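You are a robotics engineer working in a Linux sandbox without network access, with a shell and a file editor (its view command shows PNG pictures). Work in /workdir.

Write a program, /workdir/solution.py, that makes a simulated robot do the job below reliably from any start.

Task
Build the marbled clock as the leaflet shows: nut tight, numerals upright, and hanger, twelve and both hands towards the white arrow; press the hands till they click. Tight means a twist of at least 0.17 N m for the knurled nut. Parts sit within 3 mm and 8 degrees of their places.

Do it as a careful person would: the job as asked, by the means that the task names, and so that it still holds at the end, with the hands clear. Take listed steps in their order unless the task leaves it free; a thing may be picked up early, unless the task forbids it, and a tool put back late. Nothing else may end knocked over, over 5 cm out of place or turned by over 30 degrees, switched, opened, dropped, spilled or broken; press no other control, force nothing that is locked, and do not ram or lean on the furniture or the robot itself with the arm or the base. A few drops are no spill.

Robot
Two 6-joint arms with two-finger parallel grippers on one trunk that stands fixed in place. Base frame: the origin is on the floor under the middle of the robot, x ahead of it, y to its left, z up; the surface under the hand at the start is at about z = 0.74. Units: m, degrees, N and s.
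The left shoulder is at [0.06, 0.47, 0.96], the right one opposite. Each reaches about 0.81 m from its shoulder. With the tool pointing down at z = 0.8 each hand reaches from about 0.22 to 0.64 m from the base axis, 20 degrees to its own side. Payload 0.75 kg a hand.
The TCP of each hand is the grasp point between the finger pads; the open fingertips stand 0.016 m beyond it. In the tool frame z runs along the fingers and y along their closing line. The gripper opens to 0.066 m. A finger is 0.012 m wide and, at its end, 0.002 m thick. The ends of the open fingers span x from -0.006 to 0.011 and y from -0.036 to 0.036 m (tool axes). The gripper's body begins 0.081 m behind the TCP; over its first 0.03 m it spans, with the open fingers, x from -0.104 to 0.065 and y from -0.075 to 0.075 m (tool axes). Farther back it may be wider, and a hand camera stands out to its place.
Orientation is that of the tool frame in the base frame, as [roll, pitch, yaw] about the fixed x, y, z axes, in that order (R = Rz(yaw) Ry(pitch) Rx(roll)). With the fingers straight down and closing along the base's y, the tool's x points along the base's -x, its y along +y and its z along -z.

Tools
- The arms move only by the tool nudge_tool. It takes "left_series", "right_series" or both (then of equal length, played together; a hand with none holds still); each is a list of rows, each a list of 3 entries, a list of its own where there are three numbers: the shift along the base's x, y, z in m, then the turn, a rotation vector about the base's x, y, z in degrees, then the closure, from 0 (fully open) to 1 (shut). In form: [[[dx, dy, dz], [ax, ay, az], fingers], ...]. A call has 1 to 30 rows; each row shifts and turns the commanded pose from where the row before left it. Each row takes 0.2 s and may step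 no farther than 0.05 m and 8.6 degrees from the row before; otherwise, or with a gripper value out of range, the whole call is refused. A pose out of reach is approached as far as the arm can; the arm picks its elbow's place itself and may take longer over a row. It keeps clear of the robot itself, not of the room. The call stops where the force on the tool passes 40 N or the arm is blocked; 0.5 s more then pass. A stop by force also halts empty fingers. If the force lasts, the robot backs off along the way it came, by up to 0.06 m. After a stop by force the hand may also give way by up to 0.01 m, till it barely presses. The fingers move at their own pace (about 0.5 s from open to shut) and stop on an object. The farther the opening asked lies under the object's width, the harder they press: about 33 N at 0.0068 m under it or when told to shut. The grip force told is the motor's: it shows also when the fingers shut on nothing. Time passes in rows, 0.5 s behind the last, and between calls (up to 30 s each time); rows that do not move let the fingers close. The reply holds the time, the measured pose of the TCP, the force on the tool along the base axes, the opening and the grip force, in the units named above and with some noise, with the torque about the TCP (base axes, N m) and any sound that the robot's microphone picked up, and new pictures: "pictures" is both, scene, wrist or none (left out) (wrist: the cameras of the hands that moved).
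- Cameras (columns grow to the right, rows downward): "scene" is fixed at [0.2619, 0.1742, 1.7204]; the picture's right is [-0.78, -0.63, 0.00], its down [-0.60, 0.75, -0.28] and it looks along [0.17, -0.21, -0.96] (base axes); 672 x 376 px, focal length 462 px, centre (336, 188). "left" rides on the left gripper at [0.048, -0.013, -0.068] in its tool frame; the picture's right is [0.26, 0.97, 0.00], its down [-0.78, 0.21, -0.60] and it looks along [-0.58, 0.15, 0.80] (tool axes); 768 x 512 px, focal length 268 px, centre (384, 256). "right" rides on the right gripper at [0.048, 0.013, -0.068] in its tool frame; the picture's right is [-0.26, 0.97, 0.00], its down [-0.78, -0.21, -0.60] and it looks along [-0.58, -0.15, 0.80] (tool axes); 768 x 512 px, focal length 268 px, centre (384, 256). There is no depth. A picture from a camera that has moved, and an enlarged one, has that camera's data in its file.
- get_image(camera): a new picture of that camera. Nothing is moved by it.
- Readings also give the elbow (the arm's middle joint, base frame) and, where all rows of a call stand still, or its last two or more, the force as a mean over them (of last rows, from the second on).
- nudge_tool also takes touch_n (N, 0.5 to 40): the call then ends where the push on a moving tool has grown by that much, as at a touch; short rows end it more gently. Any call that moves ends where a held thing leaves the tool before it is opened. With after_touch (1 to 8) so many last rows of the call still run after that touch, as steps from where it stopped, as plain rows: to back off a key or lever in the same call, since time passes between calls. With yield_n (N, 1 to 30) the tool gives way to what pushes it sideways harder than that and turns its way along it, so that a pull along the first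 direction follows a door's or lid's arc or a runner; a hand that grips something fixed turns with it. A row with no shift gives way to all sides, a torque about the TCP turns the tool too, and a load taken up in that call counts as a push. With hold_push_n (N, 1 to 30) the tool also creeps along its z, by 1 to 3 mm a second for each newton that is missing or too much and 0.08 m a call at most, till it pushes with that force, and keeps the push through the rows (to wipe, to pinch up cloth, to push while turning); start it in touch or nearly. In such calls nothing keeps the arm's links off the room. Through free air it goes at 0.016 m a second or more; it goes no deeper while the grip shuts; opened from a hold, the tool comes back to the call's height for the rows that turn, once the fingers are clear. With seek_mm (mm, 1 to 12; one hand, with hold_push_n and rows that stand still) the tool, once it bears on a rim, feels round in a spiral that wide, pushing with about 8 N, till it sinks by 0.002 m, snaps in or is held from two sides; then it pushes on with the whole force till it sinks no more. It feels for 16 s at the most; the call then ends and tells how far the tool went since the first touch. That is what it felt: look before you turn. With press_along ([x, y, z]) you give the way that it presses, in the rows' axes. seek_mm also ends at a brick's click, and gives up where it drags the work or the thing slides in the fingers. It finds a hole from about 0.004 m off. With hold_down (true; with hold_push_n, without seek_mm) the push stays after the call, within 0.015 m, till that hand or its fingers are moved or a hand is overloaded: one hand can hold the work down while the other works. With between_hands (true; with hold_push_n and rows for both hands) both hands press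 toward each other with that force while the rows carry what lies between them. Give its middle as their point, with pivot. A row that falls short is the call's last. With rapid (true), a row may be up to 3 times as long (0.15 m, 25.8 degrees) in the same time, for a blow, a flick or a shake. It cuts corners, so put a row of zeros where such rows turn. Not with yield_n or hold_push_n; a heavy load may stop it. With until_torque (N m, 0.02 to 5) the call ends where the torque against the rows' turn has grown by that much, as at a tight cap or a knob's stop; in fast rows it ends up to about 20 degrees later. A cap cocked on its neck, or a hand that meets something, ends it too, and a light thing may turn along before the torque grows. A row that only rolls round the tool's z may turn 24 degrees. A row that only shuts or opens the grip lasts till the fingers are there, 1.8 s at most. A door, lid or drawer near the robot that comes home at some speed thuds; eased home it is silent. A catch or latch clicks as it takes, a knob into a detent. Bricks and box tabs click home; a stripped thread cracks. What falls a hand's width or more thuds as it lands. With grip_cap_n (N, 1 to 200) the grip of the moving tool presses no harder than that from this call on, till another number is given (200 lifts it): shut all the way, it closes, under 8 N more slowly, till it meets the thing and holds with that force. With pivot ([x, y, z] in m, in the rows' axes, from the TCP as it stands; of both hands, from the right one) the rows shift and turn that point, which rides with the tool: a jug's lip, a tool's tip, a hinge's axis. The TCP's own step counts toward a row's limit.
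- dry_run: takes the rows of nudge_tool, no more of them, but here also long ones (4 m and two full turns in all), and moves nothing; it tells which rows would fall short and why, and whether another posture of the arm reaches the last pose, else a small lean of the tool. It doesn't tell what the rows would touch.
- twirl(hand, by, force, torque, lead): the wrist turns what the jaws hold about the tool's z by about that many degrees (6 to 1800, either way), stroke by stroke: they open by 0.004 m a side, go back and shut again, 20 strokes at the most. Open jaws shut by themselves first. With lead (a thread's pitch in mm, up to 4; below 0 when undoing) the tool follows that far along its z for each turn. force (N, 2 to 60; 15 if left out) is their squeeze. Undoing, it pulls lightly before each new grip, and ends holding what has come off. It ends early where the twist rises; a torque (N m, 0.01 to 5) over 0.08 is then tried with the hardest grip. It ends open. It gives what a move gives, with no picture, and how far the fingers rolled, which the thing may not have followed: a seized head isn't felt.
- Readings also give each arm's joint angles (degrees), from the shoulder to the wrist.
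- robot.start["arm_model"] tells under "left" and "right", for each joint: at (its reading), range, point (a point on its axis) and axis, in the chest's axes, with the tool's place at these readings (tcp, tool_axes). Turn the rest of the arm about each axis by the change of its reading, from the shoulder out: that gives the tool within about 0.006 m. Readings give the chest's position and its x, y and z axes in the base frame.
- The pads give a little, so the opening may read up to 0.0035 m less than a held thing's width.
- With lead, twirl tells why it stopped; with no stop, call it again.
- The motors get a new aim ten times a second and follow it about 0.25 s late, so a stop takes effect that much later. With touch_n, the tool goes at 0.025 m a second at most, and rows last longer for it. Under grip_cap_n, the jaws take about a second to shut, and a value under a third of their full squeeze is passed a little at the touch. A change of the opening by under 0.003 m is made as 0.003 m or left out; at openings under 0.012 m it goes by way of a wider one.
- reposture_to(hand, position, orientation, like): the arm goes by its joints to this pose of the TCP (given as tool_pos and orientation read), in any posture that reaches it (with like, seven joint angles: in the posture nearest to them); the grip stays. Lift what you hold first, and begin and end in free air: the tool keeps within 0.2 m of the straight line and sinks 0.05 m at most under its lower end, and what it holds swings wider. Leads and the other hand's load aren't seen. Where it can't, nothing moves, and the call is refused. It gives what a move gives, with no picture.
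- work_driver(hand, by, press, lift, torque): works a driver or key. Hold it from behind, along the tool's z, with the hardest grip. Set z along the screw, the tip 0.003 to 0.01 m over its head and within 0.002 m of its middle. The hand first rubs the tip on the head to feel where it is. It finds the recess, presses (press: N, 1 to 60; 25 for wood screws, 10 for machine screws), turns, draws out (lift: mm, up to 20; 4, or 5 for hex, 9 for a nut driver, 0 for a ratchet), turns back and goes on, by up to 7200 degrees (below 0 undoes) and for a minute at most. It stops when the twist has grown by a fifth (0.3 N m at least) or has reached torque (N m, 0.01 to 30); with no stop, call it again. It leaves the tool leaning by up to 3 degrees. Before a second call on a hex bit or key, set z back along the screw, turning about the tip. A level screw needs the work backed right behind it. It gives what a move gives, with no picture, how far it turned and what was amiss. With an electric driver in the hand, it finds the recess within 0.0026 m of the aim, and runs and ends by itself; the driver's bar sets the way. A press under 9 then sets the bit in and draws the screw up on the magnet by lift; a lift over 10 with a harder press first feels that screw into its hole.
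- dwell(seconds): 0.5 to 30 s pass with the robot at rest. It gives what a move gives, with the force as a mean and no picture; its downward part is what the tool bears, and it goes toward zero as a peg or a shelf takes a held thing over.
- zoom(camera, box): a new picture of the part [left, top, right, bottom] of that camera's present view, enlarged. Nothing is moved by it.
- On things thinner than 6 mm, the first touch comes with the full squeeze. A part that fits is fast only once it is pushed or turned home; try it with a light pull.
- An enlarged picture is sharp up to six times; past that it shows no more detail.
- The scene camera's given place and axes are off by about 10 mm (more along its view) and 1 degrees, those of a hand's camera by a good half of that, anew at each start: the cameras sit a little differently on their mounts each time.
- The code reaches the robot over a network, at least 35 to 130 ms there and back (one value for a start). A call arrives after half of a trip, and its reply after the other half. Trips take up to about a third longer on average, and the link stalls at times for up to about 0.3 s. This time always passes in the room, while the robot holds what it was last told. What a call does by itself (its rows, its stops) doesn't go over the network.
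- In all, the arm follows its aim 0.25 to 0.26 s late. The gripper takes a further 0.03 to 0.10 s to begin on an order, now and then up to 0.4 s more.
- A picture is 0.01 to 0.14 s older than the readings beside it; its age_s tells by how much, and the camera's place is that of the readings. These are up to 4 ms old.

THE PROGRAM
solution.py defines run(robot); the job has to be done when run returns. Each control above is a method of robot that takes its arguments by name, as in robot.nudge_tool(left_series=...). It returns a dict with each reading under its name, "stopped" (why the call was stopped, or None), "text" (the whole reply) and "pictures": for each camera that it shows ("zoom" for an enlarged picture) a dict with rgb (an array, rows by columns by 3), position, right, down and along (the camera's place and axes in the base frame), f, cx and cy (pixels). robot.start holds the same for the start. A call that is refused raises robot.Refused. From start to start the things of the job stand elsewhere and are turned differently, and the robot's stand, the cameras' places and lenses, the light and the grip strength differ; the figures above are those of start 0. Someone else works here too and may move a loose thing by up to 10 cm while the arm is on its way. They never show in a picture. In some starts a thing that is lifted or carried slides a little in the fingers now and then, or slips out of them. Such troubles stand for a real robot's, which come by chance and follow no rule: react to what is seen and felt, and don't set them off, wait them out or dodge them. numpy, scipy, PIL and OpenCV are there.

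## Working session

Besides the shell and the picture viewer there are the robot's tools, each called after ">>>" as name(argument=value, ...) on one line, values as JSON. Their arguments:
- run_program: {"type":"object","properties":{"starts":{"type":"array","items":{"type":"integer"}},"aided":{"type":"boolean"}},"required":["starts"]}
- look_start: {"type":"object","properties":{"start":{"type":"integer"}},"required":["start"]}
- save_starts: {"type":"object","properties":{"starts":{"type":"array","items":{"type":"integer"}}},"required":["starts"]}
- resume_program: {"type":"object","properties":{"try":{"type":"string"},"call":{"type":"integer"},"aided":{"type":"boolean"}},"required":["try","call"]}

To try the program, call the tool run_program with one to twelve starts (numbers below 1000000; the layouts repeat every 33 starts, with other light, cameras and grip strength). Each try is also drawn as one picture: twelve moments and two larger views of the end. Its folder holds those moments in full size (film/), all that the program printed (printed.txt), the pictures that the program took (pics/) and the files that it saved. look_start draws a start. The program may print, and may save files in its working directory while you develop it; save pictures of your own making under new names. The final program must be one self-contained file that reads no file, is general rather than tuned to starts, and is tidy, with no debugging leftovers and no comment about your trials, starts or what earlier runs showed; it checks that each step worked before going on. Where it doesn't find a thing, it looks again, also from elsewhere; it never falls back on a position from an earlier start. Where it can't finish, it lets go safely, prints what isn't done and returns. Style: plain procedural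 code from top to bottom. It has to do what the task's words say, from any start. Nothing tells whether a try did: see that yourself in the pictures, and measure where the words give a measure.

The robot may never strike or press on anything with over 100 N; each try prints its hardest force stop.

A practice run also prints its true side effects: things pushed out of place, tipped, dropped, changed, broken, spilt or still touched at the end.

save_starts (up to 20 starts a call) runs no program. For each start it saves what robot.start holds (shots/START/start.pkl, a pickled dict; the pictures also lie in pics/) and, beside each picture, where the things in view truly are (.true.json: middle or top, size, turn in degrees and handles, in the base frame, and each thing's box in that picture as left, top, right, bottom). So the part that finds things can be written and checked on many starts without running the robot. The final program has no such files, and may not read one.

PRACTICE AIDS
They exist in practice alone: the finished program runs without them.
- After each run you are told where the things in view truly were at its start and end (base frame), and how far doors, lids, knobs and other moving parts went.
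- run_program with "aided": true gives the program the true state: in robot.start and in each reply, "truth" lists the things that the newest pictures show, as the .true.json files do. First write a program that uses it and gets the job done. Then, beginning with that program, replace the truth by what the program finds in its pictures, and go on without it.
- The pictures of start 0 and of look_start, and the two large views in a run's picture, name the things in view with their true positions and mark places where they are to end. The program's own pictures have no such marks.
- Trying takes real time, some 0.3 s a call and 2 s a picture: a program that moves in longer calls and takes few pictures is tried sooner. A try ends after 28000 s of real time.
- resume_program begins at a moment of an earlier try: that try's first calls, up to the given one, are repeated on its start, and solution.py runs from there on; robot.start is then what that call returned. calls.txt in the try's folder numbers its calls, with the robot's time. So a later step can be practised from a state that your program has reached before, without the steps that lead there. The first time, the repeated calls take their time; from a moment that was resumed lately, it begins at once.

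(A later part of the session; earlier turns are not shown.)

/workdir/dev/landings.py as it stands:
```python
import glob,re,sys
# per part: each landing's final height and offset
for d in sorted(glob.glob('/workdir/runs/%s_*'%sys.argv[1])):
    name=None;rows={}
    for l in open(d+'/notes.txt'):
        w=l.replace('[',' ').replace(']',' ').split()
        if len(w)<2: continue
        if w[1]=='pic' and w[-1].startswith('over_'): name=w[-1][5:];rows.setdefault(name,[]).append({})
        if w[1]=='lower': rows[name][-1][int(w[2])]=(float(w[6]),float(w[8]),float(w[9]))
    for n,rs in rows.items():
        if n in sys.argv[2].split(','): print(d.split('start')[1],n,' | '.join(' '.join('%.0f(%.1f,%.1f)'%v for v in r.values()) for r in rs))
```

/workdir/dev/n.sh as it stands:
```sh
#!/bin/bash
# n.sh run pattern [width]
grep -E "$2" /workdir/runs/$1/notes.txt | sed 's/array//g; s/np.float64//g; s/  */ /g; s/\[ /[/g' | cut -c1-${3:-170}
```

```bash
cd /workdir && K='plan|again|picked|held |targets|check |try|search|STEP|REPLY|point|press|drag'; dev/n.sh 041_start22 "$K" 150 | sed -n '/STEP hour/,$p' | tail -n +2| head -24;  python3 dev/landings.py 041 minute | grep '^22'; echo;  dev/n.sh 041_start9 "$K" 150 | sed -n '/STEP face/,$p' | tail -n +2| head -16; dev/n.sh 041_start4 REPLY 200
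```

```text
1874.6 plan minute left total 2.86 rest 2.03 lean 24.98 G [-7.23 2.99 10.83] [-0.38 -0.92 0. ]
1886.2 again minute [-0.29 0.41 0.45 -1.33 -0.28 -1.55] 0.99 0.99
1894.5 picked minute miss [-1.23 0.61 -3.57] opening 15.7 q [33.67 55.14 61.24 24.36 55.25 103.45]
1897.5 held minute [0.33 -0.05 0.01 -0.21 -0.26 -0.75] outline 0.95 share 0.92 match 1.0 opening 15.7
1897.5 targets minute direct 0.02 staged 8.08 True
1914.6 held minute [-0.06 0.09 0.76 0.17 0.53 -0.04] outline 0.85 share 0.91 match 1.0 opening 15.7
1965.4 held minute [-0.08 -0.09 0.16 0.76 0.6 0.12] outline 0.85 share 0.91 match 1.0 opening 15.7
1965.4 point 0.3 [-0.11 -0.21 809.59] 1.33
1966.3 press 6 [-0.71 -0.04 809.04 0.75 1.22 -0.07] [3.5 -4.3 8.1] [-0.12 -0.01 0.03 0.72 -0.05 0.02] 15.7
1967.2 press 9 [-0.96 0.58 808.15 0.89 1.58 -0.19] [-0.3 2.3 7.7] [-0.25 0.07 -0.05 1.35 0.11 -0.7 ] 15.7
1968.0 press 12 [-0.92 0.74 808.03 1.02 1.42 -0.3 ] [1.3 0. 12.5] [-0.2 0.07 0. 1.03 0.1 -0.56] 15.7
1968.9 press 15 [-0.88 0.82 807.96 1.21 1.15 0.04] [1.9 -0.6 15.5] [-0.01 0.16 -0.09 0.31 0.36 0.37] 15.7
1969.7 press 19 [-2.42 1.45 805.29 1.08 1.75 0.46] [2.4 -0.6 15.1] [-0.07 0.33 0.03 0.98 0.29 0.38] 15.8
1970.6 press 23 [-2.76 1.66 803.39 1.24 1.89 0.31] [6. -6.3 19.3] [-0.08 0.54 0.01 1.12 0.24 0.12] 15.7
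1971.5 press 28 [-4.1 2.37 799.28 1.61 2.05 0.15] [6.2 -7.8 20.2] [0.01 0.93 0.13 0.98 0.14 0.17] 15.4
1972.4 press 34 [-4.27 2.6 798.99 1.68 2.23 -0.06] [3.6 -2.5 22.9] [-0.07 0.94 0.12 1.36 0.16 -0.4 ] 15.3
1973.3 press 40 [-4.36 2.69 798.91 1.59 2.26 0. ] [8.9 -10.5 27.3] [-0.08 0.91 0.19 1.4 0.07 -0.34] 15.3
1981.8 check minute [-0.2 -0.49 -1.88 -1.73 -1.51 0.31] share 0.8 match 1.0 offsets [-0.33 0.1 ]
1981.8 plan minute left total 5.61 rest 2.79 lean 2.94 G [4.11 -1.7 11.77] [0.38 0.92 0. ]
1993.3 again minute [0.01 -0.16 0.73 1.43 -0.13 -0.25] 0.9 0.94
2002.6 picked minute miss [0.56 -0.57 -1.37] opening 15.7 q [52.03 50.5 56.28 -2.99 76.28 29.07]
2005.7 held minute [0.22 0.04 -0.4 -0.34 -1.32 -0.09] outline 0.77 share 0.89 match 1.0 opening 15.7
2005.7 targets minute direct 0.87 staged 8.26 True
2006.8 held minute [0.01 0.01 -0.03 -0.05 0.03 -0.02] outline 0.76 share 0.91 match 1.0 opening 15.7
22 minute 4(1.1,-0.1) 4(1.6,0.3) 5(0.9,-0.8) 4(0.6,0.3) 4(-0.6,-1.3) 4(3.0,-1.7) 1(0.3,-0.3) | -0(0.6,-0.5) | 12(2.1,-1.8) 0(0.6,-0.2) | 10(1.0,-0.7) 10(1.3,-0.5) 10(-0.3,-0.9) 10(0.3,-1.4) 10(0.2,-2.4) 8(1.1,-1.1) 8(1.5,0.4) | 11(0.5,-0.9) 10(-1.0,-0.7) 10(0.1,-0.9) 10(2.6,-0.5) 10(-0.5,-0.9) 9(0.4,-0.7) 9(-0.1,0.7) | 11(-0.1,-2.3) 10(1.2,-0.6) 10(-1.5,-3.5) 11(-0.0,-1.2) 11(-0.6,-0.6) 11(1.7,-1.9) 10(3.2,-1.2)

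 495.2 plan nut right total inf rest 6.75 lean 44.03 G [4.45 0. -12.77] [0. -1. -0.]
 495.2 plan nut right total 17.7 rest 13.96 lean 40.0 G [-17.06 -2.2 2.68] [0.17 -0.93 0.32]
 512.7 again nut [0.03 -0.57 -1.44 -0.24 0.25 0.17] 0.92 0.98
 521.6 picked nut miss [0.17 -0.57 -1.68] opening 0.0 q [40. 65.69 45.31 -16.63 33.22 -152.37]
 532.0 search nut [186.61 -76.61 744.51] tilt 0.0 outline 0.93 share 0.92 gap -0.0 0.95 1.4
 532.0 plan nut right total inf rest 6.75 lean -5.0 G [4.45 0. -12.77] [0. -1. -0.]
 532.0 plan nut right total inf rest inf lean -55.0 G [6.97 -0.62 12.84] [-0.09 -1. -0. ]
 532.0 plan drag nut right inf 3.0 [20. 0. 0.] 0.0 10.0
 541.0 search nut [186.51 -76.59 744.51] tilt 0.01 outline 0.9 share 0.89 gap -0.13 0.95 1.37
 541.0 plan nut right total inf rest 6.75 lean -5.0 G [4.45 0. -12.77] [0. -1. -0.]
 541.0 plan nut right total inf rest inf lean -55.0 G [6.98 -0.61 12.84] [-0.09 -1. -0. ]
 541.0 plan drag nut right inf 3.0 [20. 0. 0.] 0.0 10.0
 550.2 search nut [186.57 -76.51 744.51] tilt 0.0 outline 0.9 share 0.94 gap 0.41 0.95 1.39
 550.2 plan nut right total inf rest 6.75 lean -5.0 G [4.45 0. -12.77] [0. -1. -0.]
 550.2 plan nut right total inf rest inf lean -55.0 G [6.98 -0.6 12.84] [-0.09 -1. -0. ]
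 550.2 plan drag nut right inf 3.0 [20. 0. 0.] 0.0 10.0
1370.0 REPLY right stopped in row 6 (right hand): the force on the tool passed its limit at 40 N (the readings are from after the stop); the commanded pose is now the measured one ['stops so far: 1, t
1372.2 REPLY right None ['stops so far: 1, the hardest at 40 N']
1373.1 REPLY right None ['stops so far: 1, the hardest at 40 N']
1373.9 REPLY right None ['stops so far: 1, the hardest at 40 N']
1375.3 REPLY right stopped in row 4 (right hand): the force on the tool passed its limit at 40 N (the readings are from after the stop); the commanded pose is now the measured one ['stops so far: 2, t
1376.2 REPLY right None ['stops so far: 2, the hardest at 40 N']
1377.3 REPLY right None ['stops so far: 2, the hardest at 40 N']
1378.7 REPLY right None ['stops so far: 2, the hardest at 40 N']
1380.0 REPLY right None ['stops so far: 2, the hardest at 40 N']
1380.8 REPLY right None ['stops so far: 2, the hardest at 40 N']
1381.7 REPLY right None ['stops so far: 2, the hardest at 40 N']
1383.9 REPLY right None ['stops so far: 2, the hardest at 40 N']
1386.5 REPLY right None ['stops so far: 2, the hardest at 40 N']
1391.5 REPLY right None ['stops so far: 2, the hardest at 40 N']
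1393.2 REPLY right None ['stops so far: 2, the hardest at 40 N']
1394.3 REPLY right None ['stops so far: 2, the hardest at 40 N']
1395.1 REPLY right None ['stops so far: 2, the hardest at 40 N']
1395.9 REPLY right None ['stops so far: 2, the hardest at 40 N']
1397.0 REPLY right None ['stops so far: 2, the hardest at 40 N']
1398.2 REPLY right None ['stops so far: 2, the hardest at 40 N']
1399.2 REPLY right None ['stops so far: 2, the hardest at 40 N']
1400.7 REPLY right None ['stops so far: 2, the hardest at 40 N']
1402.5 REPLY right None ['stops so far: 2, the hardest at 40 N']
1409.5 REPLY right None ['stops so far: 2, the hardest at 40 N']
1416.3 REPLY right None ['stops so far: 2, the hardest at 40 N']
1421.5 REPLY right None ['stops so far: 2, the hardest at 40 N']
1423.5 REPLY right None ['stops so far: 2, the hardest at 40 N']
1424.4 REPLY right None ['stops so far: 2, the hardest at 40 N']
1425.2 REPLY right None ['stops so far: 2, the hardest at 40 N']
1426.6 REPLY right None ['stops so far: 2, the hardest at 40 N']
1427.5 REPLY right None ['stops so far: 2, the hardest at 40 N']
1428.3 REPLY right None ['stops so far: 2, the hardest at 40 N']
1429.8 REPLY right None ['stops so far: 2, the hardest at 40 N']
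1431.0 REPLY right None ['stops so far: 2, the hardest at 40 N']
1433.1 REPLY right None ['stops so far: 2, the hardest at 40 N']
1435.7 REPLY right None ['stops so far: 2, the hardest at 40 N']
1441.2 REPLY right None ['stops so far: 2, the hardest at 40 N']
1447.2 REPLY left None ['stops so far: 2, the hardest at 40 N']
1448.8 REPLY left None ['stops so far: 2, the hardest at 40 N']
1449.7 REPLY left None ['stops so far: 2, the hardest at 40 N']
1450.5 REPLY left None ['stops so far: 2, the hardest at 40 N']
1451.3 REPLY left None ['stops so far: 2, the hardest at 40 N']
1452.3 REPLY left None ['stops so far: 2, the hardest at 40 N']
1453.5 REPLY left None ['stops so far: 2, the hardest at 40 N']
1454.6 REPLY left None ['stops so far: 2, the hardest at 40 N']
1456.0 REPLY left None ['stops so far: 2, the hardest at 40 N']
1457.6 REPLY left None ['stops so far: 2, the hardest at 40 N']
1462.0 REPLY left None ['stops so far: 2, the hardest at 40 N']
1463.5 REPLY left None ['stops so far: 2, the hardest at 40 N']
1464.8 REPLY left None ['stops so far: 2, the hardest at 40 N']
1465.6 REPLY left None ['stops so far: 2, the hardest at 40 N']
1466.5 REPLY left None ['stops so far: 2, the hardest at 40 N']
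1467.3 REPLY left None ['stops so far: 2, the hardest at 40 N']
1468.2 REPLY left None ['stops so far: 2, the hardest at 40 N']
1469.4 REPLY left None ['stops so far: 2, the hardest at 40 N']
1470.7 REPLY left None ['stops so far: 2, the hardest at 40 N']
1471.9 REPLY left None ['stops so far: 2, the hardest at 40 N']
1473.3 REPLY left None ['stops so far: 2, the hardest at 40 N']
1474.7 REPLY left None ['stops so far: 2, the hardest at 40 N']
1476.2 REPLY left None ['stops so far: 2, the hardest at 40 N']
1477.2 REPLY left None ['stops so far: 2, the hardest at 40 N']
1478.2 REPLY left None ['stops so far: 2, the hardest at 40 N']
1479.1 REPLY left None ['stops so far: 2, the hardest at 40 N']
1480.2 REPLY left None ['stops so far: 2, the hardest at 40 N']
1481.3 REPLY left None ['stops so far: 2, the hardest at 40 N']
1482.5 REPLY left None ['stops so far: 2, the hardest at 40 N']
1483.4 REPLY left None ['stops so far: 2, the hardest at 40 N']
1484.4 REPLY left None ['heard: snap', 'stops so far: 2, the hardest at 40 N']
1485.6 REPLY left None ['stops so far: 2, the hardest at 40 N']
1486.6 REPLY left None ['stops so far: 2, the hardest at 40 N']
1487.9 REPLY left None ['stops so far: 2, the hardest at 40 N']
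1489.1 REPLY left None ['stops so far: 2, the hardest at 40 N']
1491.6 REPLY left None ['stops so far: 2, the hardest at 40 N']
1494.4 REPLY left None ['stops so far: 2, the hardest at 40 N']
1499.5 REPLY left None ['stops so far: 2, the hardest at 40 N']
1501.1 REPLY left None ['stops so far: 2, the hardest at 40 N']
1502.0 REPLY left None ['stops so far: 2, the hardest at 40 N']
1502.8 REPLY left None ['stops so far: 2, the hardest at 40 N']
1503.8 REPLY left None ['stops so far: 2, the hardest at 40 N']
1504.8 REPLY left None ['stops so far: 2, the hardest at 40 N']
1505.7 REPLY left None ['stops so far: 2, the hardest at 40 N']
1506.5 REPLY left None ['stops so far: 2, the hardest at 40 N']
1507.3 REPLY left None ['stops so far: 2, the hardest at 40 N']
1508.5 REPLY left None ['stops so far: 2, the hardest at 40 N']
1509.6 REPLY left None ['stops so far: 2, the hardest at 40 N']
1511.0 REPLY left None ['stops so far: 2, the hardest at 40 N']
1512.6 REPLY left None ['stops so far: 2, the hardest at 40 N']
1518.8 REPLY left None ['stops so far: 2, the hardest at 40 N']
1520.2 REPLY left None ['stops so far: 2, the hardest at 40 N']
1521.2 REPLY left None ['stops so far: 2, the hardest at 40 N']
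1522.0 REPLY left None ['stops so far: 2, the hardest at 40 N']
1522.9 REPLY left None ['stops so far: 2, the hardest at 40 N']
1523.7 REPLY left None ['stops so far: 2, the hardest at 40 N']
1524.5 REPLY left None ['stops so far: 2, the hardest at 40 N']
1525.6 REPLY left None ['stops so far: 2, the hardest at 40 N']
1526.6 REPLY left None ['stops so far: 2, the hardest at 40 N']
1528.0 REPLY left None ['stops so far: 2, the hardest at 40 N']
1529.5 REPLY left None ['stops so far: 2, the hardest at 40 N']
1530.3 REPLY left None ['stops so far: 2, the hardest at 40 N']
1531.3 REPLY left None ['stops so far: 2, the hardest at 40 N']
1532.3 REPLY left None ['stops so far: 2, the hardest at 40 N']
1533.4 REPLY left None ['stops so far: 2, the hardest at 40 N']
1534.4 REPLY left None ['stops so far: 2, the hardest at 40 N']
1535.3 REPLY left None ['stops so far: 2, the hardest at 40 N']
1536.3 REPLY left None ['stops so far: 2, the hardest at 40 N']
1537.3 REPLY left None ['stops so far: 2, the hardest at 40 N']
1538.3 REPLY left None ['stops so far: 2, the hardest at 40 N']
1539.3 REPLY left None ['stops so far: 2, the hardest at 40 N']
1540.7 REPLY left None ['stops so far: 2, the hardest at 40 N']
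1541.7 REPLY left None ['stops so far: 2, the hardest at 40 N']
1543.1 REPLY left None ['stops so far: 2, the hardest at 40 N']
1544.3 REPLY left None ['stops so far: 2, the hardest at 40 N']
1547.5 REPLY left None ['stops so far: 2, the hardest at 40 N']
1550.5 REPLY left None ['stops so far: 2, the hardest at 40 N']
1559.4 REPLY left None ['stops so far: 2, the hardest at 40 N']
1561.0 REPLY left None ['stops so far: 2, the hardest at 40 N']
1562.0 REPLY left None ['stops so far: 2, the hardest at 40 N']
1562.9 REPLY left None ['stops so far: 2, the hardest at 40 N']
1563.7 REPLY left None ['stops so far: 2, the hardest at 40 N']
1564.5 REPLY left None ['stops so far: 2, the hardest at 40 N']
1565.8 REPLY left None ['stops so far: 2, the hardest at 40 N']
1566.8 REPLY left None ['stops so far: 2, the hardest at 40 N']
1568.2 REPLY left None ['stops so far: 2, the hardest at 40 N']
1569.9 REPLY left None ['stops so far: 2, the hardest at 40 N']
1576.3 REPLY left None ['stops so far: 2, the hardest at 40 N']
1578.0 REPLY left None ['stops so far: 2, the hardest at 40 N']
1578.8 REPLY left None ['stops so far: 2, the hardest at 40 N']
1580.2 REPLY left None ['stops so far: 2, the hardest at 40 N']
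1581.0 REPLY left None ['stops so far: 2, the hardest at 40 N']
1582.1 REPLY left None ['stops so far: 2, the hardest at 40 N']
1583.5 REPLY left None ['stops so far: 2, the hardest at 40 N']
1584.7 REPLY left None ['stops so far: 2, the hardest at 40 N']
1588.2 REPLY left None ['stops so far: 2, the hardest at 40 N']
1590.6 REPLY left None ['stops so far: 2, the hardest at 40 N']
1593.6 REPLY left None ['stops so far: 2, the hardest at 40 N']
1595.6 REPLY left None ['stops so far: 2, the hardest at 40 N']
1598.1 REPLY left None ['stops so far: 2, the hardest at 40 N']
1600.7 REPLY left None ['stops so far: 2, the hardest at 40 N']
1604.9 REPLY left None ['stops so far: 2, the hardest at 40 N']
1606.8 REPLY left None ['stops so far: 2, the hardest at 40 N']
1607.6 REPLY left None ['stops so far: 2, the hardest at 40 N']
1608.7 REPLY left None ['stops so far: 2, the hardest at 40 N']
1609.6 REPLY left None ['stops so far: 2, the hardest at 40 N']
1610.4 REPLY left None ['stops so far: 2, the hardest at 40 N']
1611.2 REPLY left None ['stops so far: 2, the hardest at 40 N']
1612.5 REPLY left None ['stops so far: 2, the hardest at 40 N']
1613.5 REPLY left None ['stops so far: 2, the hardest at 40 N']
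1615.0 REPLY left None ['stops so far: 2, the hardest at 40 N']
1616.6 REPLY left None ['stops so far: 2, the hardest at 40 N']
1623.6 REPLY left None ['stops so far: 2, the hardest at 40 N']
1630.2 REPLY left None ['stops so far: 2, the hardest at 40 N']
1631.9 REPLY left None ['stops so far: 2, the hardest at 40 N']
1632.8 REPLY left None ['stops so far: 2, the hardest at 40 N']
1634.0 REPLY left None ['stops so far: 2, the hardest at 40 N']
1634.8 REPLY left None ['stops so far: 2, the hardest at 40 N']
1635.7 REPLY left None ['stops so far: 2, the hardest at 40 N']
1636.6 REPLY left None ['stops so far: 2, the hardest at 40 N']
1637.5 REPLY left None ['stops so far: 2, the hardest at 40 N']
1638.7 REPLY left None ['stops so far: 2, the hardest at 40 N']
1639.9 REPLY left None ['stops so far: 2, the hardest at 40 N']
1640.7 REPLY left None ['stops so far: 2, the hardest at 40 N']
1642.0 REPLY left None ['stops so far: 2, the hardest at 40 N']
1642.8 REPLY left None ['stops so far: 2, the hardest at 40 N']
1643.6 REPLY left None ['stops so far: 2, the hardest at 40 N']
1644.5 REPLY left None ['stops so far: 2, the hardest at 40 N']
1645.3 REPLY left None ['stops so far: 2, the hardest at 40 N']
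1646.5 REPLY left None ['stops so far: 2, the hardest at 40 N']
1647.7 REPLY left None ['stops so far: 2, the hardest at 40 N']
1648.6 REPLY left None ['stops so far: 2, the hardest at 40 N']
1649.8 REPLY left None ['stops so far: 2, the hardest at 40 N']
1650.6 REPLY left None ['stops so far: 2, the hardest at 40 N']
1651.4 REPLY left None ['stops so far: 2, the hardest at 40 N']
1652.3 REPLY left None ['stops so far: 2, the hardest at 40 N']
1653.1 REPLY left None ['stops so far: 2, the hardest at 40 N']
1654.3 REPLY left None ['stops so far: 2, the hardest at 40 N']
1655.6 REPLY left None ['stops so far: 2, the hardest at 40 N']
1656.5 REPLY left None ['stops so far: 2, the hardest at 40 N']
1657.8 REPLY left None ['stops so far: 2, the hardest at 40 N']
1658.6 REPLY left None ['stops so far: 2, the hardest at 40 N']
1659.4 REPLY left None ['stops so far: 2, the hardest at 40 N']
1660.2 REPLY left None ['stops so far: 2, the hardest at 40 N']
1661.1 REPLY left None ['stops so far: 2, the hardest at 40 N']
1662.1 REPLY left None ['stops so far: 2, the hardest at 40 N']
1663.3 REPLY left None ['stops so far: 2, the hardest at 40 N']
1664.2 REPLY left None ['stops so far: 2, the hardest at 40 N']
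1665.5 REPLY left None ['stops so far: 2, the hardest at 40 N']
1666.3 REPLY left None ['stops so far: 2, the hardest at 40 N']
1667.2 REPLY left None ['stops so far: 2, the hardest at 40 N']
1668.0 REPLY left None ['stops so far: 2, the hardest at 40 N']
1669.4 REPLY left None ['stops so far: 2, the hardest at 40 N']
1670.7 REPLY left None ['stops so far: 2, the hardest at 40 N']
1671.5 REPLY left None ['stops so far: 2, the hardest at 40 N']
1672.9 REPLY left None ['stops so far: 2, the hardest at 40 N']
1673.7 REPLY left None ['stops so far: 2, the hardest at 40 N']
1674.8 REPLY left None ['stops so far: 2, the hardest at 40 N']
1675.6 REPLY left None ['stops so far: 2, the hardest at 40 N']
1676.4 REPLY left None ['stops so far: 2, the hardest at 40 N']
1677.5 REPLY left None ['stops so far: 2, the hardest at 40 N']
1678.7 REPLY left None ['stops so far: 2, the hardest at 40 N']
1679.6 REPLY left None ['stops so far: 2, the hardest at 40 N']
1680.8 REPLY left None ['stops so far: 2, the hardest at 40 N']
1682.2 REPLY left None ['stops so far: 2, the hardest at 40 N']
1683.0 REPLY left None ['stops so far: 2, the hardest at 40 N']
1684.7 REPLY left None ['stops so far: 2, the hardest at 40 N']
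1685.5 REPLY left None ['stops so far: 2, the hardest at 40 N']
1687.1 REPLY left None ['stops so far: 2, the hardest at 40 N']
1687.9 REPLY left None ['stops so far: 2, the hardest at 40 N']
1688.8 REPLY left None ['stops so far: 2, the hardest at 40 N']
1690.0 REPLY left None ['stops so far: 2, the hardest at 40 N']
1690.8 REPLY left None ['stops so far: 2, the hardest at 40 N']
1691.7 REPLY left None ['stops so far: 2, the hardest at 40 N']
1692.5 REPLY left None ['stops so far: 2, the hardest at 40 N']
1693.3 REPLY left None ['stops so far: 2, the hardest at 40 N']
1694.4 REPLY left None ['stops so far: 2, the hardest at 40 N']
1695.6 REPLY left None ['stops so far: 2, the hardest at 40 N']
1696.5 REPLY left None ['stops so far: 2, the hardest at 40 N']
1697.5 REPLY left None ['stops so far: 2, the hardest at 40 N']
1698.5 REPLY left None ['stops so far: 2, the hardest at 40 N']
1699.5 REPLY left None ['stops so far: 2, the hardest at 40 N']
1700.6 REPLY left None ['heard: snap', 'stops so far: 2, the hardest at 40 N']
1701.5 REPLY left None ['stops so far: 2, the hardest at 40 N']
1702.6 REPLY left None ['stops so far: 2, the hardest at 40 N']
1704.0 REPLY left None ['stops so far: 2, the hardest at 40 N']
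1705.3 REPLY left None ['stops so far: 2, the hardest at 40 N']
1707.1 REPLY left None ['stops so far: 2, the hardest at 40 N']
1709.4 REPLY left None ['stops so far: 2, the hardest at 40 N']
1714.7 REPLY left None ['stops so far: 2, the hardest at 40 N']
```

```bash
cd /workdir; wc -l src/*.py; cat src/p1_geom.py src/p2_move.py
```

```text
   59 src/dev_hooks.py
  180 src/p1_geom.py
  212 src/p2_move.py
  435 src/p3_calib.py
  164 src/p4_models.py
  238 src/p5_see.py
   59 src/p6_face.py
  151 src/p7_find.py
  189 src/p8_plan.py
  263 src/p9a_handle.py
  196 src/p9b_job.py
 2146 total
"""Builds the marbled clock with two arms.

Lengths are in mm and angles in degrees. Poses are 4 x 4 matrices in the board's frame: the origin
lies under the shaft, x points the way of the white arrow, and z is the height over the floor.
"""
import itertools
import re

import cv2
import numpy as np
from scipy import ndimage
from scipy.spatial.transform import Rotation
import pickle, time  #DEV


# ---------------------------------------------------------------- geometry

def frame(rotation=np.eye(3), position=(0, 0, 0)):
    T = np.zeros(np.broadcast_shapes(np.shape(rotation)[:-2], np.shape(position)[:-1]) + (4, 4))
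    T[..., :3, :3], T[..., :3, 3], T[..., 3, 3] = rotation, position, 1
    return T


def vector(*parts):
    return np.stack(np.broadcast_arrays(*parts), -1).astype(float)


def shift(x, y, z):
    return frame(position=vector(x, y, z))


def turn(axis, angle):
    """The pose turned by an angle about axis 0 (x), 1 (y) or 2 (z)."""
    c, s = np.cos(np.radians(angle)), np.sin(np.radians(angle))
    i, j = (axis + 1) % 3, (axis + 2) % 3
    T = np.zeros(np.shape(angle) + (4, 4))
    T[..., i, i], T[..., i, j], T[..., j, i], T[..., j, j] = c, -s, s, c
    T[..., axis, axis] = T[..., 3, 3] = 1
    return T


def twist(v):
    """The pose given by a shift v[:3] and a rotation vector v[3:]."""
    return frame(cv2.Rodrigues(np.radians(v[3:6], dtype=float))[0], v[:3])


def untwist(T):
    return np.r_[T[:3, 3], Rotation.from_matrix(T[:3, :3]).as_rotvec(degrees=True)]


def inverse(T):
    return np.linalg.inv(T)


def apply(T, points):
    """Carries points by a pose; with a stack of poses, by each of them."""
    offset = T[..., :3, 3] if np.ndim(points) == 1 else T[..., None, :3, 3]
    return np.asarray(points) @ np.swapaxes(T[..., :3, :3], -1, -2) + offset


def raised(T, height):
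    return shift(0, 0, height) @ T


def wrap(angle):
    return (angle + 180) % 360 - 180


def bearing(v):
    return np.degrees(np.arctan2(v[..., 1], v[..., 0]))


def slope(v):
    """The angle between a direction and straight up."""
    return np.degrees(np.arctan2(norm(v[..., :2]), v[..., 2]))


def norm(v):
    return np.linalg.norm(v, axis=-1)


def ring(radius, z, count=24, x=0.0, y=0.0):
    a = np.arange(count) * 2 * np.pi / count
    return np.c_[x + radius * np.cos(a), y + radius * np.sin(a), np.full(count, float(z))]


def rectangle(x0, x1, y0, y1, z):
    return np.array([[x0, y0, z], [x1, y0, z], [x1, y1, z], [x0, y1, z]], float)


# ---------------------------------------------------------------- the arms

SIDE = {'right': 1.0, 'left': -1.0}
OTHER = {'right': 'left', 'left': 'right'}
SHOULDER = {'right': np.array([60.0, -470.0, 960.0]), 'left': np.array([60.0, 470.0, 960.0])}
UPPER_ARM, FOREARM, HAND, KNEE = 305.85, 300.0, 199.7, 11.227
JOINT_LOW = np.array([-170, -100, 22, -165, 12, -169])
JOINT_HIGH = np.array([170, 70, 160, 165, 121, 169])
WIDEST = 66.0

STATE = {}   # the robot and the board's place
ARM = {}     # per arm: readings, command, calibration
WORLD = {}   # per part: its pose as last seen


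def arccos(x):
    return np.degrees(np.arccos(np.clip(x, -1, 1)))


def forward(hand, q):
    """The tool's pose in the base frame as the motors read it."""
    s, q = SIDE[hand], np.moveaxis(q, -1, 0)
    waist = turn(2, s * q[0])
    fore = waist @ turn(1, q[1] + q[2] - 90)
    T = fore @ turn(0, s * q[3]) @ turn(1, q[4]) @ turn(0, s * q[5]) @ turn(1, 90)
    upper = (waist @ turn(1, q[1] + KNEE))[..., :3, 2]
    T[..., :3, 3] = SHOULDER[hand] + UPPER_ARM * upper + FOREARM * fore[..., :3, 0] + HAND * T[..., :3, 2]
    return T


def backward(hand, T):
    """The joint angles for a tool pose in the base frame; out of reach, the arm is stretched."""
    s = SIDE[hand]
    wrist = T[..., :3, 3] - HAND * T[..., :3, 2] - SHOULDER[hand]
    d = norm(wrist)
    bend = arccos((d * d - UPPER_ARM ** 2 - FOREARM ** 2) / (2 * UPPER_ARM * FOREARM))
    rise = arccos((d * d + UPPER_ARM ** 2 - FOREARM ** 2) / (2 * UPPER_ARM * d))
    q1, q2 = slope(wrist) - rise - KNEE, bend + KNEE
    M = turn(1, 90 - q1 - q2) @ turn(2, -bearing(wrist)) @ T @ turn(1, -90)
    return vector(s * bearing(wrist), q1, q2, s * bearing(vector(-M[..., 2, 0], M[..., 1, 0])),
                  arccos(M[..., 0, 0]), s * bearing(M[..., 0, [2, 1]]))


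def arm_errors(hand, x):
    """Splits an arm's calibration into the stand's pose, the joints' offsets and the tool's offset."""
    stand = shift(*SHOULDER[hand]) @ twist(x[:6]) @ shift(*-SHOULDER[hand])
    return STATE['board_from_base'] @ stand, x[6:12], twist(x[12:18] + x[18:24])


def tool_at(hand, q, x=None):
    """Where the tool truly is, in the board's frame, when the motors read q."""
    stand, offsets, tool = arm_errors(hand, ARM[hand]['x'] if x is None else x)
    return stand @ forward(hand, q + offsets) @ tool


def joints_for(hand, T):
    """What the motors read when the tool truly is at T."""
    stand, offsets, tool = ARM[hand]['errors']
    return backward(hand, inverse(stand) @ T @ inverse(tool)) - offsets


def tool(hand):
    return tool_at(hand, ARM[hand]['q'])


TIP = np.array([3.5, 0.0, 16.0])   # the middle of the fingertips' edge in the tool's frame


def pinch(point, heading, lean):
    """The tool's pose with its fingertips at a point.

    The camera's side faces the heading, and the fingers lean that way; at a lean of 30 degrees the
    camera is straight over the fingertips.
    """
    return frame(position=point) @ turn(2, heading) @ turn(1, -lean) @ turn(0, 180) @ shift(*-TIP)


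def fingertips(T):
    return apply(T, TIP)


def finger_hull(opening, side, length=22.0):
    """The corners of the end of one finger in the tool's frame."""
    return np.array([[x, side * (opening / 2 + y), 16 - d] for d in (0, length)
                     for x in (-1.5 - 0.344 * d, 8.43 + 0.196 * d)
                     for y in (-0.07 + 0.091 * d, 1.59 + 0.449 * d)])


FINGER_ROOT = np.array([[x, y, z] for z, xs, ys in ((-18, (-13, 15), (5, 17)), (-27, (-18, 18), (7, 33)),
                                                    (-65, (-28, 25), (8, 60))) for x in xs for y in ys], float)


# ---------------------------------------------------------------- moving

# A joint stays put until its command has moved through this much slack, either way.
SLACK = np.array([0.18, 0.72, 0.35, 0.07, 0.1, 0.18])
SAG = np.array([0.0, -1.1, -0.4, 0.0, -0.3, 0.0])
TRAVEL_HEIGHT = 842.0


def read(reply):
    """Takes the readings of both arms from a reply."""
    for hand, arm in ARM.items():
        if hand + '_tool_pos' not in reply:
            continue
        rotation = Rotation.from_euler('xyz', reply[hand + '_orientation'], degrees=True).as_matrix()
        arm['read'] = frame(rotation, np.array(reply[hand + '_tool_pos']) * 1000)
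        arm['q'], arm['link'] = backward(hand, arm['read']), None
        arm['opening'] = reply[hand + '_opening'] * 1000
        arm['squeeze'] = reply[hand + '_grip_force']
        arm['force'] = np.array(reply[hand + '_wrist_force'])
        if arm['holds'] and re.search('heard:.*(snap|click)', reply['text']):
            STATE['clicked'].add(arm['holds'])
    STATE['time'] = reply['time']  #DEV
    return reply


def rows_to(hand, goal):
    """The rows of nudge_tool that lead the joints' command to a goal; what rounding leaves over is carried on."""
    arm = ARM[hand]
    for count in itertools.count(1):
        poses = [forward(hand, q) for q in np.linspace(arm['command'], goal, count + 1)]
        if all(norm(step[:3]) < 45 and norm(step[3:]) < 8.3
               for step in (untwist(inverse(A) @ B) for A, B in zip(poses, poses[1:]))):
            break
    rows = []
    for T in poses[1:]:
        step = np.round(T[:3, 3] - arm['sent'][:3, 3], 1)
        rotation = np.round(untwist(T @ inverse(arm['sent']))[3:], 2)
        arm['sent'] = frame(twist(np.r_[0, 0, 0, rotation])[:3, :3] @ arm['sent'][:3, :3], arm['sent'][:3, 3] + step)
        rows.append([list(step / 1000), list(rotation), float(1 - arm['asked'] / WIDEST)])
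    arm['slack'] = np.clip(arm['slack'] + goal - arm['command'], -SLACK, SLACK)
    arm['command'] = goal
    return rows


def assume_command(hand, command, in_step):
    arm = ARM[hand]
    arm['command'], arm['sent'], arm['in_step'] = command, forward(hand, command), in_step


def send(hand, commands, free=True, **options):
    """Leads the joints' command through a list of values. A free move ends with nothing in the tool's way."""
    arm = ARM[hand]
    rows = [row for goal in commands for row in rows_to(hand, np.clip(goal, JOINT_LOW, JOINT_HIGH))]
    for first in range(0, len(rows), 30):
        reply = read(STATE['robot'].nudge_tool(**{hand + '_series': rows[first:first + 30]}, **options))
        trace('send', hand, reply, len(rows), options)  #DEV
        if reply['stopped']:
            assume_command(hand, arm['q'] + arm['lag'] + arm['slack'], False)
            return reply
    behind = arm['command'] - arm['slack'] - arm['q'] - arm['lag']
    if free and abs(behind).max() < 3:
        arm['lag'] += 0.7 * behind
    elif free:
        note('BEHIND', hand, behind, arm['q'])  #DEV
        arm['in_step'] = False
    return reply


def commands_along(hand, path):
    """The commands that make the joints follow a path, with their slack taken up ahead of each move."""
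    arm = ARM[hand]
    slack, last, commands = arm['slack'], arm['command'] - arm['lag'] - arm['slack'], []
    for q in path:
        step = q - last
        moving = abs(step) > 0.02
        slack = np.where(moving, np.sign(step) * SLACK, slack)
        last = np.where(moving, q, last)
        commands.append(last + arm['lag'] + slack)
    return commands


def line(hand, A, B, step):
    """The joint angles along the straight line from tool pose A to B, without A itself."""
    a, b = fingertips(A), fingertips(B)
    rotation = untwist(inverse(A) @ B)[3:]
    count = int(max(1, np.ceil(norm(b - a) / step), np.ceil(norm(rotation) / min(step, 8))))
    path = []
    for t in np.arange(1, count + 1) / count:
        R = (A @ twist(np.r_[0, 0, 0, rotation * t]))[:3, :3]
        path.append(joints_for(hand, frame(R, a + (b - a) * t - R @ TIP)))
    return path


def aim(hand):
    """The pose that the tool would have if nothing were in its way."""
    arm = ARM[hand]
    return tool_at(hand, arm['command'] - arm['lag'] - arm['slack'])


def glide(hand, T, step=8.0, free=True, **options):
    """Moves straight to T by so many mm a row."""
    return send(hand, commands_along(hand, line(hand, aim(hand), T, step)), free, **options)


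def set_posture(hand, q):
    """Goes to the joint angles q in free air and makes the command known again."""
    arm = ARM[hand]
    T = forward(hand, q + SAG)
    orientation = Rotation.from_matrix(T[:3, :3]).as_euler('xyz', degrees=True)
    try:
        reply = read(STATE['robot'].reposture_to(hand=hand, position=list(T[:3, 3] / 1000),
                                                 orientation=list(orientation), like=list(np.insert(q + SAG, 2, 0))))
    except STATE['robot'].Refused:
        note('REFUSED', hand, q)  #DEV
        return
    trace('posture', hand, reply)  #DEV
    assume_command(hand, q + SAG, True)
    arm['lag'] = SAG.copy()
    arm['slack'] = np.clip(q - arm['q'], -SLACK, SLACK)


def at_height(T, height):
    return raised(T, max(0.0, height - fingertips(T)[2]))


def off_leaflet(T):
    """The tool's pose drawn back as far as the gripper needs to pass the leaflet."""
    foot, half = STATE['leaflet']
    x, y, z = apply(inverse(foot) @ T, GRIPPER).T
    return shift(-((x + 12 - LEAFLET_LEAN * z) * (abs(y) < half + 20) * (z < 280)).max(initial=0), 0, 0) @ T


def travel(hand, T, height=TRAVEL_HEIGHT):
    """Goes up, over everything on the table and straight down to T."""
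    arm = ARM[hand]
    here = aim(hand)
    if norm(untwist(inverse(here) @ T)[3:]) < 12 and norm((fingertips(here) - fingertips(T))[:2]) < 10:
        return glide(hand, T, 15)
    over_here, over_there = at_height(here, height), at_height(T, height)
    path = line(hand, here, over_here, 20)
    if not arm['in_step']:
        send(hand, commands_along(hand, path))
        set_posture(hand, path[-1])
        path = path[-1:]
    start, goal = path[-1], joints_for(hand, over_there)
    path.append(start)
    count = int(np.ceil(abs((goal - start) / [4, 4, 5, 8, 8, 8]).max())) + 1
    for q in np.linspace(start, goal, count + 1)[1:]:
        between = tool_at(hand, q)
        clear = off_leaflet(at_height(between, height - 1))
        path.append(q if np.allclose(clear, between) else joints_for(hand, clear))
    if fingertips(T)[2] < height:
        path += [goal] + line(hand, over_there, T, 12)
    else:
        path[-1] = goal
    return send(hand, commands_along(hand, path))


def set_opening(hand, opening, free=True, **options):
    """Opens or shuts the fingers where the tool stands."""
    ARM[hand]['asked'] = opening
    return send(hand, [ARM[hand]['command']], free, **options)


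def miss(hand, T, q=None):
    """How far the held part, or else the fingertips, are from where they would be with the tool at T."""
    arm = ARM[hand]
    point = arm['grip'][:3, 3] if arm['holds'] else TIP
    return apply(T, point) - apply(tool_at(hand, arm['q'] if q is None else q), point)


def trim(hand, T, tolerance=0.3, tries=4):
    """Takes out what the tool misses T by sideways, by bending the wrist, which has the least slack."""
    arm = ARM[hand]
    for _ in range(tries):
        error = miss(hand, T)[:2]
        if norm(error) < tolerance:
            return True
        J = np.array([error - miss(hand, T, arm['q'] + 0.1 * e)[:2] for e in np.eye(6)[3:5]]).T / 0.1
        q = arm['command'] - arm['lag'] - arm['slack']
        q[3:5] += np.linalg.solve(J.T @ J + 0.05 * np.eye(2), J.T @ error)
        send(hand, commands_along(hand, [q]))
    return norm(miss(hand, T)[:2]) < tolerance


def park(hand):
    """Swings an arm out to its own side, high over the table."""
    arm = ARM[hand]
    if arm['parked']:
        return
    q = np.array([-5.0, -9.0, 108.0, 0.0, 75.0, np.clip(arm['q'][5], -150, 150)])
    travel(hand, tool_at(hand, q), max(TRAVEL_HEIGHT + 40, min(fingertips(tool(hand))[2], 950)))
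    arm['parked'] = True


def use(hand):
    """Clears the table for one arm."""
    park(OTHER[hand])
    ARM[hand]['parked'] = False


STIFFNESS = np.array([43, 265, 227, 10.4, 37, 10.4])   # of the joints, in N m a radian


def yield_for(hand, point, force):
    """How far the joints' command must lead them for a point of the tool to push with a force."""
    q = ARM[hand]['q']
    here = apply(tool_at(hand, q), point)
    levers = np.array([apply(tool_at(hand, q + 0.1 * e), point) - here for e in np.eye(6)]) / np.radians(0.1) / 1000
    return np.degrees(levers @ force / STIFFNESS)
```

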